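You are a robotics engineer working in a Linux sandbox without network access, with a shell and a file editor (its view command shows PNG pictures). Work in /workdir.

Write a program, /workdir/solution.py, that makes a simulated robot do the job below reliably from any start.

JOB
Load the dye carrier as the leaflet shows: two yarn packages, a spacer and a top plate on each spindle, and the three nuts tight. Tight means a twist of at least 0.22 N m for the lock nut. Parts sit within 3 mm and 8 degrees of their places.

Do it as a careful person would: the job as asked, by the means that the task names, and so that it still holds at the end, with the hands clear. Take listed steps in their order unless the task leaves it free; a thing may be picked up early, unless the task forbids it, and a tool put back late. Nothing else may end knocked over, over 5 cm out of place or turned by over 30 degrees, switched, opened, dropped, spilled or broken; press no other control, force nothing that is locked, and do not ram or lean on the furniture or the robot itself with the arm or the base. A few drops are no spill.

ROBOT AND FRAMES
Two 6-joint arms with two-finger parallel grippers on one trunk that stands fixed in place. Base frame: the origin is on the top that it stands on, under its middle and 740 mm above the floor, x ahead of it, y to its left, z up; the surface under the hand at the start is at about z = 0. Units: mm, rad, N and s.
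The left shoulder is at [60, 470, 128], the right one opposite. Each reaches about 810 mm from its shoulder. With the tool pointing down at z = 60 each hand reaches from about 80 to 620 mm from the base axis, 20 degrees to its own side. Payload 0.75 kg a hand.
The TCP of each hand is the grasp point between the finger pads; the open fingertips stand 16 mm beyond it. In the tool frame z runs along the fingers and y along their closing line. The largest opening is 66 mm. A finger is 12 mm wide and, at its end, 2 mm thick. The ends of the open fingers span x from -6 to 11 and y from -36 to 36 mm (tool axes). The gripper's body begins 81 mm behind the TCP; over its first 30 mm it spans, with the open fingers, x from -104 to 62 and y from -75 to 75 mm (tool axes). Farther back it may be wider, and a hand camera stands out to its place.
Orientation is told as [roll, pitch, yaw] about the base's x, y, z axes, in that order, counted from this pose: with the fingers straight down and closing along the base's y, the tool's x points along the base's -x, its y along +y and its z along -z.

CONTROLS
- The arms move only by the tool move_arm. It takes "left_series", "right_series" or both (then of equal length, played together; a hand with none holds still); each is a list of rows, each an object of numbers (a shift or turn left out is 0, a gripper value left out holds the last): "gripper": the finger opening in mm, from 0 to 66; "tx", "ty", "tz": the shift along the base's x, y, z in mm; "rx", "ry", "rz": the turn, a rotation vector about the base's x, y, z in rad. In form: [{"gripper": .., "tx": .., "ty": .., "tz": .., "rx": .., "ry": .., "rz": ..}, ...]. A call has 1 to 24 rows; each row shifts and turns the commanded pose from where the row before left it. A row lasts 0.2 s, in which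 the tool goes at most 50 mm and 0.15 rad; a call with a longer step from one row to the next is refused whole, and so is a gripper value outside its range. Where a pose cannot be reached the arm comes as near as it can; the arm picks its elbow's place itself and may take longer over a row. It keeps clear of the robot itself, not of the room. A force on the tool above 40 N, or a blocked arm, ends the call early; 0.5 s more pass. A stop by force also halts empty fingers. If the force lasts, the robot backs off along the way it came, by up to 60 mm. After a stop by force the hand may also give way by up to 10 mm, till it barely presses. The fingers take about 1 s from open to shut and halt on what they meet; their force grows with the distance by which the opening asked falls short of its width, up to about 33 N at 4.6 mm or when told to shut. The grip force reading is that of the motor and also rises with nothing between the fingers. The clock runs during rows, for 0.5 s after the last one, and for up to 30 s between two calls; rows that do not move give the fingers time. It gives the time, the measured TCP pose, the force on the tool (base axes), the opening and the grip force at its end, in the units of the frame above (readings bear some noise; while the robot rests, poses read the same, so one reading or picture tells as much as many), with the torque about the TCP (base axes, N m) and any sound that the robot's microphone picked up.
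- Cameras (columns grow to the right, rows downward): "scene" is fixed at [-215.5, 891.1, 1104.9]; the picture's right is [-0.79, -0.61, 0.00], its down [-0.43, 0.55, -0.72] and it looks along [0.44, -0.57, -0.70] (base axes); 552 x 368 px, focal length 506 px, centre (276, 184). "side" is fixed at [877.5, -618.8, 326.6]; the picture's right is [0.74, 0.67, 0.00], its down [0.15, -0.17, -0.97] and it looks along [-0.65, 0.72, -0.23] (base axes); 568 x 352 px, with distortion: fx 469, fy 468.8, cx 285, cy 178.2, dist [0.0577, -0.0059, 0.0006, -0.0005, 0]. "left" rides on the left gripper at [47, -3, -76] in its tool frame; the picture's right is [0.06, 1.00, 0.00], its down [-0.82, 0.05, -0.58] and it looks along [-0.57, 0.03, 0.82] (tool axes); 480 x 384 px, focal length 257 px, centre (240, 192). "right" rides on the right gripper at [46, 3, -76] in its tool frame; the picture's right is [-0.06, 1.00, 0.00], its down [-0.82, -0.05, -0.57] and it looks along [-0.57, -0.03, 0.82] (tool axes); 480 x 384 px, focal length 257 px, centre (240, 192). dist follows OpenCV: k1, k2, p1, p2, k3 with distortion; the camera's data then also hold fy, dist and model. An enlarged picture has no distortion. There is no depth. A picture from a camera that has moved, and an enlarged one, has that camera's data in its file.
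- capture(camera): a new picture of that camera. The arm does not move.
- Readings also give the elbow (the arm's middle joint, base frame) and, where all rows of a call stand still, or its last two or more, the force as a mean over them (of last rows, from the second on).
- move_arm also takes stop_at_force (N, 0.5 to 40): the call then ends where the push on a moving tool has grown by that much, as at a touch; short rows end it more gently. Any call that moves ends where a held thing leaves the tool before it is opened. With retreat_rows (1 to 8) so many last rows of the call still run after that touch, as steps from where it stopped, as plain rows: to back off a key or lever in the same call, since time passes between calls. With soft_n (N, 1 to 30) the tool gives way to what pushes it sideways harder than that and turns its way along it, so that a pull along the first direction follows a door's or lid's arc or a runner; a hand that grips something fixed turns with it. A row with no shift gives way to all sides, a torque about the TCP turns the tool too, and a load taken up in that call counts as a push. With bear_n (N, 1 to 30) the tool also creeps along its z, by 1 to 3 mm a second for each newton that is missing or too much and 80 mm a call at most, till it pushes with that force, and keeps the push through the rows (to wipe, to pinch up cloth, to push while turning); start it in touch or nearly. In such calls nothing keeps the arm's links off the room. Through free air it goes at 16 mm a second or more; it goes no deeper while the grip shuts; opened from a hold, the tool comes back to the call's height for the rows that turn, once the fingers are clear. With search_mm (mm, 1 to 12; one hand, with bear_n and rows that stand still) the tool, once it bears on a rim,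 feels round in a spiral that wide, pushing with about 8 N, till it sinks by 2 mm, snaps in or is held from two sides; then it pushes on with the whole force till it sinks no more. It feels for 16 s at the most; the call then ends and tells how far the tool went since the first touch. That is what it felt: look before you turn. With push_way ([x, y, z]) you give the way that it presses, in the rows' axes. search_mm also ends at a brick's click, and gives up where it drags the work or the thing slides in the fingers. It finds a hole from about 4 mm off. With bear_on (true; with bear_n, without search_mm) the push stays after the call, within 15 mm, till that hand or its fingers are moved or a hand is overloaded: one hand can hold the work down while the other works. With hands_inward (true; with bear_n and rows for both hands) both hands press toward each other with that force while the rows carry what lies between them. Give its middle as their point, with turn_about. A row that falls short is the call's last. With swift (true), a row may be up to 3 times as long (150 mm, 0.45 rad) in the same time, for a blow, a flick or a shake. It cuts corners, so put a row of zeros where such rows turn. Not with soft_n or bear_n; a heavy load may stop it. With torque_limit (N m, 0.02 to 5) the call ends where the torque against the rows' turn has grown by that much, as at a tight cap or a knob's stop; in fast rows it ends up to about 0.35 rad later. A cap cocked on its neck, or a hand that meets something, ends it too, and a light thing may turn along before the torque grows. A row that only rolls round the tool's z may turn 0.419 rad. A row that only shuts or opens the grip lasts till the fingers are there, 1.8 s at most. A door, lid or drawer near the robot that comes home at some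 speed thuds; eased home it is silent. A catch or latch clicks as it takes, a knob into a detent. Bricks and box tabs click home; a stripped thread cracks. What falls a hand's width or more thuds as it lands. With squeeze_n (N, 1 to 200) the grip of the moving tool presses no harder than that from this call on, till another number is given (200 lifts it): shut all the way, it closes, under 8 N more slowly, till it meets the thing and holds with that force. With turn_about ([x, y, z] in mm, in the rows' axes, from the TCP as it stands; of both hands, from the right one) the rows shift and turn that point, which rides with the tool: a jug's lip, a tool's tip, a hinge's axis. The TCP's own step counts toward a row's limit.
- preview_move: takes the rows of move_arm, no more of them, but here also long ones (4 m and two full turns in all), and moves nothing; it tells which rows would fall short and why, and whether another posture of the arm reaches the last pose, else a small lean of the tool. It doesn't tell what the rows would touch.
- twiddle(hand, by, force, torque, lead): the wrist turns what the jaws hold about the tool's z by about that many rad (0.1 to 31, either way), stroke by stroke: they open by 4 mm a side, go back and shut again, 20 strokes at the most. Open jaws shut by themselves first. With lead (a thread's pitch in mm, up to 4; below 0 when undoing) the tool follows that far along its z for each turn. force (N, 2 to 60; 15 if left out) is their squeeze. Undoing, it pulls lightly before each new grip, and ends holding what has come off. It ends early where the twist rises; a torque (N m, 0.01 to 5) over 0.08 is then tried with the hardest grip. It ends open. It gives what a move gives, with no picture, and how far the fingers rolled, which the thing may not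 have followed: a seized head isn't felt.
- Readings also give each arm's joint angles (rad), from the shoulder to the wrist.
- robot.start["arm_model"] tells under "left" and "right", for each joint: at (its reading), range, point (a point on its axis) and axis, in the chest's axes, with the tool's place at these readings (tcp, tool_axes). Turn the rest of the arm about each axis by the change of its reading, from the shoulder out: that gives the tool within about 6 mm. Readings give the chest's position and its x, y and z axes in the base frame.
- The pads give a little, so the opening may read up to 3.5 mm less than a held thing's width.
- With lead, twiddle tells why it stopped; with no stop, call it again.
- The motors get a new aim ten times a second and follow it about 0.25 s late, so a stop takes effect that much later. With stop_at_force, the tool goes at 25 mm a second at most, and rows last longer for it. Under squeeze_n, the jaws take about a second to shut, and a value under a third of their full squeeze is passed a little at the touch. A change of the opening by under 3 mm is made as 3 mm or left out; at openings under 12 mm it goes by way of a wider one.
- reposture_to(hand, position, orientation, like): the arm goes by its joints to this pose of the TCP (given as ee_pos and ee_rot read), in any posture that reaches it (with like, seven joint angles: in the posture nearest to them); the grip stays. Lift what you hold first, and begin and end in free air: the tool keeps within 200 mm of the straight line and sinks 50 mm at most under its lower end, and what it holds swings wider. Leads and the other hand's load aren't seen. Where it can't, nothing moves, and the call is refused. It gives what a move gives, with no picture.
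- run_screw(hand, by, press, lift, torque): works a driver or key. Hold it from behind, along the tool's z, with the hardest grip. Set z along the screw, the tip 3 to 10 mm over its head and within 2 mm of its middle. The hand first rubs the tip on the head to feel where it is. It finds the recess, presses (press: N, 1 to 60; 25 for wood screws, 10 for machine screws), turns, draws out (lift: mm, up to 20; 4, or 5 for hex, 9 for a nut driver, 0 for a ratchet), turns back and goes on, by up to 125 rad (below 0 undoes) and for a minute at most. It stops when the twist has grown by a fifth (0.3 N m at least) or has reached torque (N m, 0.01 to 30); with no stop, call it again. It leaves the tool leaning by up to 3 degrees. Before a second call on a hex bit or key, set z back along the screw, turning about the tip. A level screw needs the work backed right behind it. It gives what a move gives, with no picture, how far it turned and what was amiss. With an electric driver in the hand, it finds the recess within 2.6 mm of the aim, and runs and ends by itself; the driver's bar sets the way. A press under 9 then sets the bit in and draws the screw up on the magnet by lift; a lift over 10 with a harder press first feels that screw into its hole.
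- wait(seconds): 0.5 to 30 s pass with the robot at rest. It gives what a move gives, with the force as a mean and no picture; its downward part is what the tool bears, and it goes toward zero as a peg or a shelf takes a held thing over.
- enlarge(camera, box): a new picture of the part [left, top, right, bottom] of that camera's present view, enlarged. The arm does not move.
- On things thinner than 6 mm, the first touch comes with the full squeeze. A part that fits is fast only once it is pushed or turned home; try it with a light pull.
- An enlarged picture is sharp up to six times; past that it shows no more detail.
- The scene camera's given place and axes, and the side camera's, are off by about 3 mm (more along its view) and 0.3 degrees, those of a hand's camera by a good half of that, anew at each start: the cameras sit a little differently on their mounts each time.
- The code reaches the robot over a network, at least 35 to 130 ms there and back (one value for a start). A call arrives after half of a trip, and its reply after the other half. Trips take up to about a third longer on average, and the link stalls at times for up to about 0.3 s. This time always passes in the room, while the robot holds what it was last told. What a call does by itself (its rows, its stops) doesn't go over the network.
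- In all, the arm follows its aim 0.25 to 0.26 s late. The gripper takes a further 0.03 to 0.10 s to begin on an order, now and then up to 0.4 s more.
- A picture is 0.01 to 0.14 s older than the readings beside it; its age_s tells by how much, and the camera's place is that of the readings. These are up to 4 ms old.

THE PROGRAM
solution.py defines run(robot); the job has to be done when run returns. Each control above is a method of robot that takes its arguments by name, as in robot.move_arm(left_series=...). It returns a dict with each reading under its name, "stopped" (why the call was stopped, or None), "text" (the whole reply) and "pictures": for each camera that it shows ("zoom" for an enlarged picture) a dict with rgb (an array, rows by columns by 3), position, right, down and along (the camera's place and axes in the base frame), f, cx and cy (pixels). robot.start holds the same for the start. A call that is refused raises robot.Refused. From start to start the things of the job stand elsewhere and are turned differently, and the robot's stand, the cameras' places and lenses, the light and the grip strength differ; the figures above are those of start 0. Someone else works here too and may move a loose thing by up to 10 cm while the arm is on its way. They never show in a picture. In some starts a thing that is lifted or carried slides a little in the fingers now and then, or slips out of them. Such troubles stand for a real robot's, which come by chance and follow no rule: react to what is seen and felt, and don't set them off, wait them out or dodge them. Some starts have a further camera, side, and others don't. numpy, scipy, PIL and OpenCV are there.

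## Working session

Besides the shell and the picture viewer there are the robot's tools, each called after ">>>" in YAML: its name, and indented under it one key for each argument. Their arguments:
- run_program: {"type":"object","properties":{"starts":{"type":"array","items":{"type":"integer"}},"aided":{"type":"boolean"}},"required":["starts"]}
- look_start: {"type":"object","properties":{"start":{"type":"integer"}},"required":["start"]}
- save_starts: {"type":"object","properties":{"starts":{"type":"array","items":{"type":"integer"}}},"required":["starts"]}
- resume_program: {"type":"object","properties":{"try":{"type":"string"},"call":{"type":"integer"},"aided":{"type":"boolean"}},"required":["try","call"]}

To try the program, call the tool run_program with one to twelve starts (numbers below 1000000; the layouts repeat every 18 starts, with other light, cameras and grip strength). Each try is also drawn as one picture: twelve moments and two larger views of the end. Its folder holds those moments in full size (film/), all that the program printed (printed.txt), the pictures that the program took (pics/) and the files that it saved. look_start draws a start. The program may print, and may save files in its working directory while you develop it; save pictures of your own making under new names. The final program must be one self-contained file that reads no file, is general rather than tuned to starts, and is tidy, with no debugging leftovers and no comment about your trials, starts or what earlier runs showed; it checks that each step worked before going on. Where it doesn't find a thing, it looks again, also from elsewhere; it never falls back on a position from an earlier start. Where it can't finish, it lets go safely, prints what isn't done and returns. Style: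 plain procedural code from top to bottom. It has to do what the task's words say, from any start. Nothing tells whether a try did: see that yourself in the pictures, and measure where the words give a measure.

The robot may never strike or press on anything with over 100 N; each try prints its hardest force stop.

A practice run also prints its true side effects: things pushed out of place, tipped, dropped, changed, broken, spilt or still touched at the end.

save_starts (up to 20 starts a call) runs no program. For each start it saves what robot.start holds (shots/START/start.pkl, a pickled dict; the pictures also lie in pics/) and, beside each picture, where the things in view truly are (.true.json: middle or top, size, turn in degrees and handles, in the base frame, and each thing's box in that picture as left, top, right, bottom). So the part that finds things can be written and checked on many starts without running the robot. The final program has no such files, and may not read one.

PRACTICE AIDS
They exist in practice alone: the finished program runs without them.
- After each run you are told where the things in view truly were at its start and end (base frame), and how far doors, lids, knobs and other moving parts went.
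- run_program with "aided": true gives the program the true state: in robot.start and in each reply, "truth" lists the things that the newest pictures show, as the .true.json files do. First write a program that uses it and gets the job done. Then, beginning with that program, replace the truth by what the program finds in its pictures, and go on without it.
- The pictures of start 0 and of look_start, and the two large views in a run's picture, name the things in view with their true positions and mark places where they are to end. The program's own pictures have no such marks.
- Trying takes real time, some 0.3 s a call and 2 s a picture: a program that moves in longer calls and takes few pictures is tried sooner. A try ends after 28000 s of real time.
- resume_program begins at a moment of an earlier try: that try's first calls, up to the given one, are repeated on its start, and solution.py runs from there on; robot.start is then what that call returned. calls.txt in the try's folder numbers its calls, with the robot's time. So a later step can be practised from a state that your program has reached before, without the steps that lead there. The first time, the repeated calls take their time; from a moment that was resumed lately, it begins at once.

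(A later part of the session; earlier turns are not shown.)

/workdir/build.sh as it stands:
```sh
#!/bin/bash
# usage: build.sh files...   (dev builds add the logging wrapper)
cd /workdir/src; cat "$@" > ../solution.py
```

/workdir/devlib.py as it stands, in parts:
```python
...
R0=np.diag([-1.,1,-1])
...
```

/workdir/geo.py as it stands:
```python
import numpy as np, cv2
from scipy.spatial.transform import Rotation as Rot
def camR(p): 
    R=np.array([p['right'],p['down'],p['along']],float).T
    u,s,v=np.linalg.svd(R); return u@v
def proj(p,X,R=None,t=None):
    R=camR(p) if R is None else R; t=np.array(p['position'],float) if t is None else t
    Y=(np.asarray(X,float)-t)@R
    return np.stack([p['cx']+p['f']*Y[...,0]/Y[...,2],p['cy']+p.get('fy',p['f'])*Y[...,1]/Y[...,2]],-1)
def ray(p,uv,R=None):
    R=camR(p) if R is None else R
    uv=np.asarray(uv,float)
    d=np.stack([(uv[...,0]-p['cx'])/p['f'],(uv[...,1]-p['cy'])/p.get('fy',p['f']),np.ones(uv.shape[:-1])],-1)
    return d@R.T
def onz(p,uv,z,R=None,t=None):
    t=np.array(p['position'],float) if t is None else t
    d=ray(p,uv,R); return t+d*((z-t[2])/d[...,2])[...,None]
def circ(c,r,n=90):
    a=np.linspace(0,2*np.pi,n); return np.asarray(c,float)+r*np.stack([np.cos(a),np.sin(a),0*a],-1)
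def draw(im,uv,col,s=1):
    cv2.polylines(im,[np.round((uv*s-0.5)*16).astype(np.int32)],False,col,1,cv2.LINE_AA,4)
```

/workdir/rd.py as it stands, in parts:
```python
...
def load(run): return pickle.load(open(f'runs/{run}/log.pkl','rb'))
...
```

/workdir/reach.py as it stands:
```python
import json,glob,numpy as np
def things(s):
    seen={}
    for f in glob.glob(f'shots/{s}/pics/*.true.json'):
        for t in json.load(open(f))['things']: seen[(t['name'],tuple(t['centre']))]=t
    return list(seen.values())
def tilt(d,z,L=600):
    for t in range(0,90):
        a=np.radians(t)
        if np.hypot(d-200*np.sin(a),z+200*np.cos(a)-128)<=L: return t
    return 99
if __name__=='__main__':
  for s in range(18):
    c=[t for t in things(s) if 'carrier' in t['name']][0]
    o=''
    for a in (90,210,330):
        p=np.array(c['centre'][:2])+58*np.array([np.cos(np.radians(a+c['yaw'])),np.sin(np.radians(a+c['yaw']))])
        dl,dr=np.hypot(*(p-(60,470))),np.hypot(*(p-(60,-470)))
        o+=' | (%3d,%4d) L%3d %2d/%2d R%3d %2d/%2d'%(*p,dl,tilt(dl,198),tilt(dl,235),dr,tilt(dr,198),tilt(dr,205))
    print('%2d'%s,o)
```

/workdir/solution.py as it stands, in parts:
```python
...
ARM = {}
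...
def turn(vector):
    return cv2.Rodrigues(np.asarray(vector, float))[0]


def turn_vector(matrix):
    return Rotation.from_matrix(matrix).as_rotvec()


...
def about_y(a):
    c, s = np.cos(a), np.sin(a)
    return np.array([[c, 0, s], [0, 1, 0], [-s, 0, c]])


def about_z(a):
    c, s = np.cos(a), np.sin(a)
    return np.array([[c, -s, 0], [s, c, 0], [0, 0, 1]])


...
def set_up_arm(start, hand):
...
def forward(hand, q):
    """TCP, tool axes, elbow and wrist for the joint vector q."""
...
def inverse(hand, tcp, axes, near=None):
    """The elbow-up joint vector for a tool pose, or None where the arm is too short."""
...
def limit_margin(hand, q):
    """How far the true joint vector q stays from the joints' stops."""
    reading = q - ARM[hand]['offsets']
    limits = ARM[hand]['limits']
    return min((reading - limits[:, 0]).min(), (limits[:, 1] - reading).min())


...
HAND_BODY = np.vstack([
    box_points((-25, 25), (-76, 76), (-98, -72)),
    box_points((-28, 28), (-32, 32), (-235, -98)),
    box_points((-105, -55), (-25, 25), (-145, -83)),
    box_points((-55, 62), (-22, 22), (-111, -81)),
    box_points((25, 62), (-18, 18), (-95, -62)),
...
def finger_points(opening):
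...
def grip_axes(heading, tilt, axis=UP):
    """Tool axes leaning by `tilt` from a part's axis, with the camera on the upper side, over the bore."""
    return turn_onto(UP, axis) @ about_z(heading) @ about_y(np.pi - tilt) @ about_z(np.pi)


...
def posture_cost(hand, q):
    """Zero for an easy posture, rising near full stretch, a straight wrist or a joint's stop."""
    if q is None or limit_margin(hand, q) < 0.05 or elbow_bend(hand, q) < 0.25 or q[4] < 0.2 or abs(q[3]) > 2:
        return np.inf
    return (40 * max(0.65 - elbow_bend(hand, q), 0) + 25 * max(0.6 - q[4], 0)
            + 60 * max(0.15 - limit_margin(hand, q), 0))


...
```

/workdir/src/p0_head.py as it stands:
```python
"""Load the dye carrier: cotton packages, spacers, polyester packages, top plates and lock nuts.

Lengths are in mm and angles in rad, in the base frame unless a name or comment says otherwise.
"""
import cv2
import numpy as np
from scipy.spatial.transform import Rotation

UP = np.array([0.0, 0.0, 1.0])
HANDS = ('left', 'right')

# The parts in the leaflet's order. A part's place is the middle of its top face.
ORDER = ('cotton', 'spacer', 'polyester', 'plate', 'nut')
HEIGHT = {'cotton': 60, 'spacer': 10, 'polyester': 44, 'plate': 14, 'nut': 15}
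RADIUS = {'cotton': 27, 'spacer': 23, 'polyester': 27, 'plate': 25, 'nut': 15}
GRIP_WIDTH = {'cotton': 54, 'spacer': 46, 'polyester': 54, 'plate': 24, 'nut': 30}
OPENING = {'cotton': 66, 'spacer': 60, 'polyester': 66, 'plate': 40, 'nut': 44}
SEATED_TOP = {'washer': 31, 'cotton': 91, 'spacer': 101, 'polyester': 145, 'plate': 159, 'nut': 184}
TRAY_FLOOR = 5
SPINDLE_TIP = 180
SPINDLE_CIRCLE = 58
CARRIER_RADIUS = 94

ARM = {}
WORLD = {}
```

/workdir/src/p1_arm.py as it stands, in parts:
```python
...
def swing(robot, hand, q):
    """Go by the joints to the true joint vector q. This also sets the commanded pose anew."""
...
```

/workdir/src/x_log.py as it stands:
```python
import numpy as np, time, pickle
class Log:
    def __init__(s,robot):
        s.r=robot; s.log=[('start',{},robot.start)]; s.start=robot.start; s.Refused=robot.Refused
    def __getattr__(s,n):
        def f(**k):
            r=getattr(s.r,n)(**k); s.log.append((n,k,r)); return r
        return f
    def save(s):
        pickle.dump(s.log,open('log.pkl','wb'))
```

View /workdir/v/m.png

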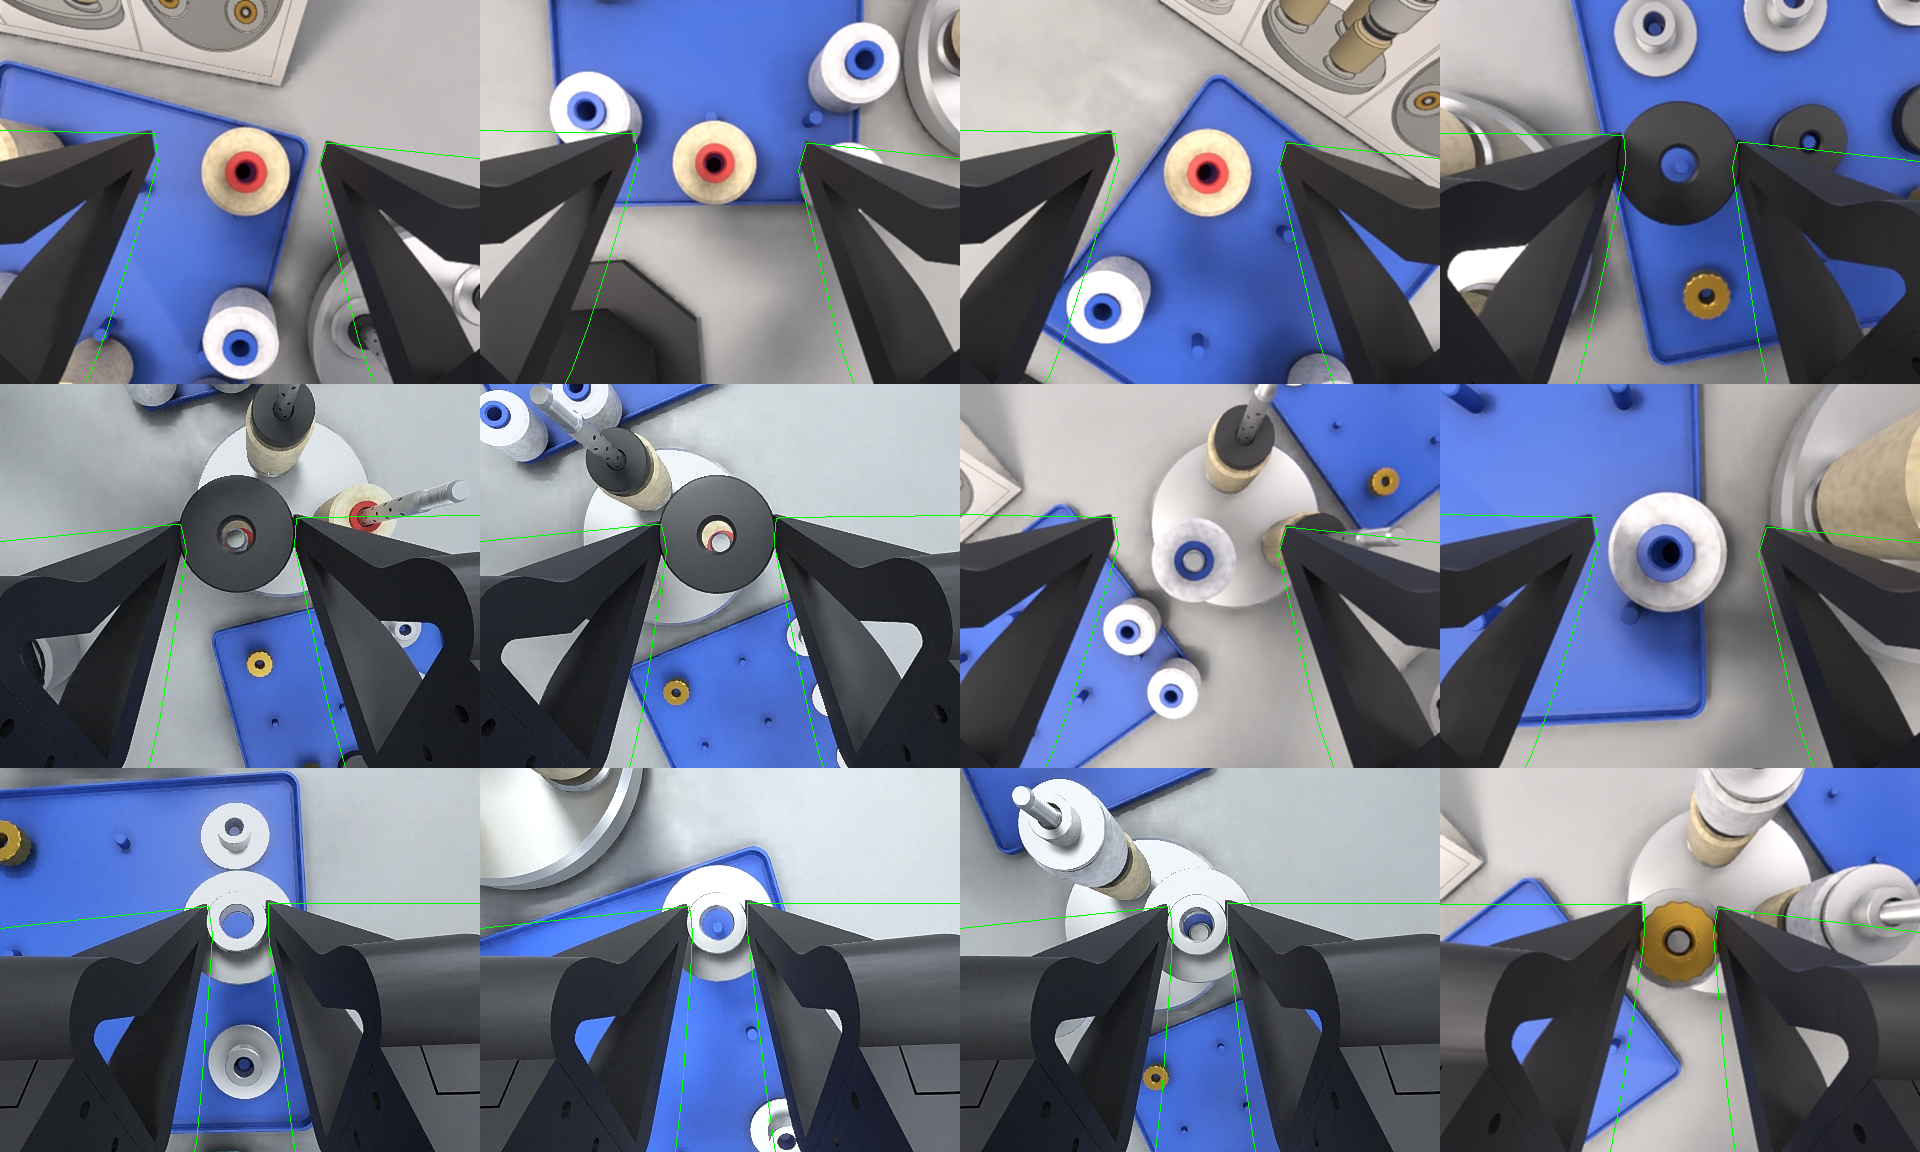

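```bash
cd /workdir; cat > d_survey.py <<'E'
import solution as s,numpy as np,cv2,pickle
from reach import things
from geo import camR
st=pickle.load(open('shots/6/start.pkl','rb'));h='right'
for k in s.HANDS: s.set_up_arm(st,k)
p=np.array(st[h+'_ee_pos']);R=s.Rotation.from_euler('xyz',st[h+'_ee_rot']).as_matrix()@s.FINGERS_DOWN
pic=st['pictures'][h];MR,Mt=R.T@camR(pic),R.T@(pic['position']-p)
mask=np.ones((384,480),np.uint8);P=s.finger_points(66)
for sg in (1,-1):
    Y=(P[P[:,1]*sg>0]-Mt)@MR;Y=Y[Y[:,2]>3];cv2.fillConvexPoly(mask,cv2.convexHull((Y[:,:2]/Y[:,2:]*257+[240,192]).astype(np.int32)),0)
mask=cv2.erode(mask,np.ones((25,25)),borderValue=0)
def cam(q,x):
    p,R=s.forward(h,q+x[:6])[:2];return p+R@(Mt+x[6:9]),R@MR@s.turn(x[9:12])
def uv(q,x,X):
    t,R=cam(q,x);Y=(X-t)@R;return Y[:,:2]/Y[:,2:]*257+[240,192],Y[:,2],X-t
def vis(q,X):
    u,z,d=uv(q,np.zeros(12),X);ok=(z>20)&(u[:,0]>0)&(u[:,0]<479)&(u[:,1]>0)&(u[:,1]<383)&(np.hypot(d[:,0],d[:,1])<-d[:,2]*1.1)
    ok[ok]=mask[u[ok,1].astype(int),u[ok,0].astype(int)]>0;return ok
def pose(x,y,z,hd,t): return s.inverse(h,np.array([x,-y,z],float),s.about_z(np.radians(hd))@s.about_y(np.pi-np.radians(t)))
LM=[]
for k in (0,5,7,12,14):
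    T=things(k);c=[t for t in T if 'carrier' in t['name']][0]
    L=[[t['centre'][0],-t['centre'][1],55] for t in T if 'package' in t['name']]+[[c['centre'][0]+58*np.cos(np.radians(a+c['yaw'])),-c['centre'][1]-58*np.sin(np.radians(a+c['yaw'])),31] for a in (90,210,330)]
    LM.append(np.array(L,float))
def info(q,X):
    ok=vis(q,X);n=len(X);J=np.zeros((2*n,12+3*n));u0=uv(q,np.zeros(12),X)[0]
    for i in range(12):
        e=np.zeros(12);e[i]=1e-4;J[:,i]=((uv(q,e,X)[0]-u0)/1e-4).ravel()
    for a in range(3):
        D=(uv(q,np.zeros(12),X+np.eye(3)[a]*.01)[0]-u0)/.01
        for l in range(n): J[2*l:2*l+2,12+3*l+a]=D[l]
    J=J[np.repeat(ok,2)];C=np.eye(len(J))*.35**2+J[:,:6]@np.diag([.003,.0015,.0015,.0025,.0025,.0025])**2@J[:,:6].T
    return J.T@np.linalg.solve(C,J) if len(J) else np.zeros((12+3*n,)*2)
H0=np.diag(1/np.r_[[.003,.035,.035,.035,.035,.035],[2]*3,[.004]*3,np.tile([1e3,1e3,5],6),np.tile([1e3,1e3,.5],3)]**2)
W=[]
for X,hd in (([400,-150,15],60),([200,-350,15],225),([330,-200,40],80),([370,50,210],70),([270,50,210],80)):
    q=s.inverse(h,np.array(X,float),s.grip_axes(np.radians(hd),.53));p0,R0=s.forward(h,q)[:2];Jw=np.zeros((6,12))
    for i in range(6):
        p1,R1=s.forward(h,q+np.eye(6)[i]*1e-4)[:2];Jw[:,i]=np.r_[p1-p0,200*s.turn_vector(R1@R0.T)]/1e-4
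    Jw[:,0]=0;W.append(Jw)
W=np.vstack(W+[np.eye(12)[6:8]*3])
G=np.array([[x,-y,z] for x in range(90,510,20) for y in range(-60,480,20) for z in (15,60) if np.hypot(x-60,y-470)>120 and (y>60 or 140<x<490)],float)
rng=np.random.default_rng(0);C=[]
while len(C)<1500:
    c=(rng.integers(15,42)*10,rng.integers(2,44)*10,rng.choice([260,290,320]),rng.integers(-12,12)*15,rng.choice([-35,-25,-15,0,15,30]))
    q=pose(*c)
    if q is None or s.posture_cost(h,q)>0 or s.limit_margin(h,q)<.2 or abs(q[3])>1.3: continue
    tcp,R,e,w=s.forward(h,q);B=s.HAND_BODY@R.T+tcp
    if B[:,0].max()>470 or np.hypot(B[:,0],B[:,1]).min()<150 or B[:,1].max()>90 or B[:,2].min()<250: continue
    C.append((c,q,[info(q,X) for X in LM],vis(q,G)))
q0=s.ARM[h]['joints'];I0=[info(q0,X)+H0 for X in LM];v0=vis(q0,G)
def cost(S,pr=False):
    v=np.mean([np.trace(W@np.linalg.inv(I0[k]+sum(C[i][2][k] for i in S))[:12,:12]@W.T)/5 for k in range(len(LM))])
    cov=v0*1+sum(C[i][3]*1 for i in S);Q=[q0]+[C[i][1] for i in S]+[np.array([1,0,1.6,0,1,2.8])]
    T=sum(np.abs(a-b).max() for a,b in zip(Q,Q[1:]))
    if pr: print(np.sqrt(v),(cov<1).mean(),(cov<2).mean(),T)
    return np.sqrt(v)+40*(cov<1).mean()+6*(cov<2).mean()+.12*T
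for trial in range(3):
    S=list(rng.integers(0,len(C),6))
    for it in range(4):
        for j in range(len(S)):
            S[j]=min(range(len(C)),key=lambda i:cost(S[:j]+[i]+S[j+1:]))
        import itertools
        S=list(min(itertools.permutations(S),key=lambda p:sum(np.abs(a-b).max() for a,b in zip([q0]+[C[i][1] for i in p],[C[i][1] for i in p]+[np.array([1,0,1.6,0,1,2.8])]))))
    cost(S,True)
    for i in S: print('  ',tuple(int(a) for a in C[i][0]),C[i][1].round(2))
E
timeout 570 python3 d_survey.py
```

```text
3.3816454263533213 0.0 0.01644100580270793 4.950862322821993
   (170, 210, 320, -15, 15) [ 1.4 -0.2  1.5 -0.3  1.8  1.5]
   (290, 270, 290, -60, -35) [ 0.3 -0.2  1.7  0.6  1.7  1.5]
   (360, 390, 290, -60, -35) [-0.1 -0.   1.5  0.6  2.   1.1]
   (310, 90, 320, -75, -25) [0.8 0.2 1.1 0.4 1.6 2.2]
   (160, 150, 320, -90, -35) [ 1.1 -0.4  1.8  0.3  1.2  2.7]
   (310, 290, 260, -135, -35) [ 0.5 -0.5  2.1  0.2  1.   2.8]
3.4557536924479235 0.0 0.02611218568665377 4.840425223707489
   (170, 210, 320, -15, 15) [ 1.4 -0.2  1.5 -0.3  1.8  1.5]
   (210, 320, 260, 0, -15) [ 0.6 -0.3  1.9  0.2  1.9  0.7]
   (360, 390, 290, -60, -35) [-0.1 -0.   1.5  0.6  2.   1.1]
   (250, 420, 320, -105, -35) [-0.4 -0.6  1.9  0.6  1.8  1.6]
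   (340, 140, 320, -75, -35) [0.6 0.1 1.3 0.6 1.6 2. ]
   (160, 150, 320, -90, -35) [ 1.1 -0.4  1.8  0.3  1.2  2.7]
3.244786144999791 0.0009671179883945841 0.007736943907156673 7.3476878763819835
   (220, 350, 290, 105, -25) [ 1.  -0.4  1.8 -0.4  2.  -1. ]
   (230, 420, 290, -105, -35) [-0.4 -0.7  2.1  0.6  1.8  1.6]
   (400, 250, 320, -105, -35) [ 0.3 -0.1  1.5  0.5  1.4  2.2]
   (370, 100, 260, -90, -35) [0.7 0.1 1.4 0.5 1.2 2.2]
   (280, 240, 260, -75, 15) [ 0.9 -0.   1.5 -0.2  1.8  2.2]
   (160, 150, 320, -90, -35) [ 1.1 -0.4  1.8  0.3  1.2  2.7]
```

```bash
cd /workdir; cat > src/x_survey.py <<'E'
SURVEY = [(170, 210, 320, -15, 15), (290, 270, 290, -60, -35), (360, 390, 290, -60, -35),
          (310, 90, 320, -75, -25), (160, 150, 320, -90, -35), (310, 290, 260, -135, -35)]
def survey_joints(hand,x,y,z,heading,tilt):
    side=np.sign(ARM[hand]['shoulder'][1])
    return inverse(hand,np.array([x,side*y,z],float),about_z(-side*np.radians(heading))@about_y(np.pi-np.radians(tilt)))
def run(robot):
    robot=Log(robot)
    try:
        for h in HANDS: set_up_arm(robot.start,h)
        for h,poses in (('left',SURVEY[:1]),('right',SURVEY),('left',SURVEY[1:])):
            for p in poses:
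                q=survey_joints(h,*p);r=swing(robot,h,q);robot.capture(camera=h);print(h,r['t'],r['stopped'],(ARM[h]['joints']-q)*1000)
    finally: robot.save()
E
./build.sh p0_head.py p1_arm.py p2_plan.py x_log.py x_survey.py
```

```text
(no output)
```

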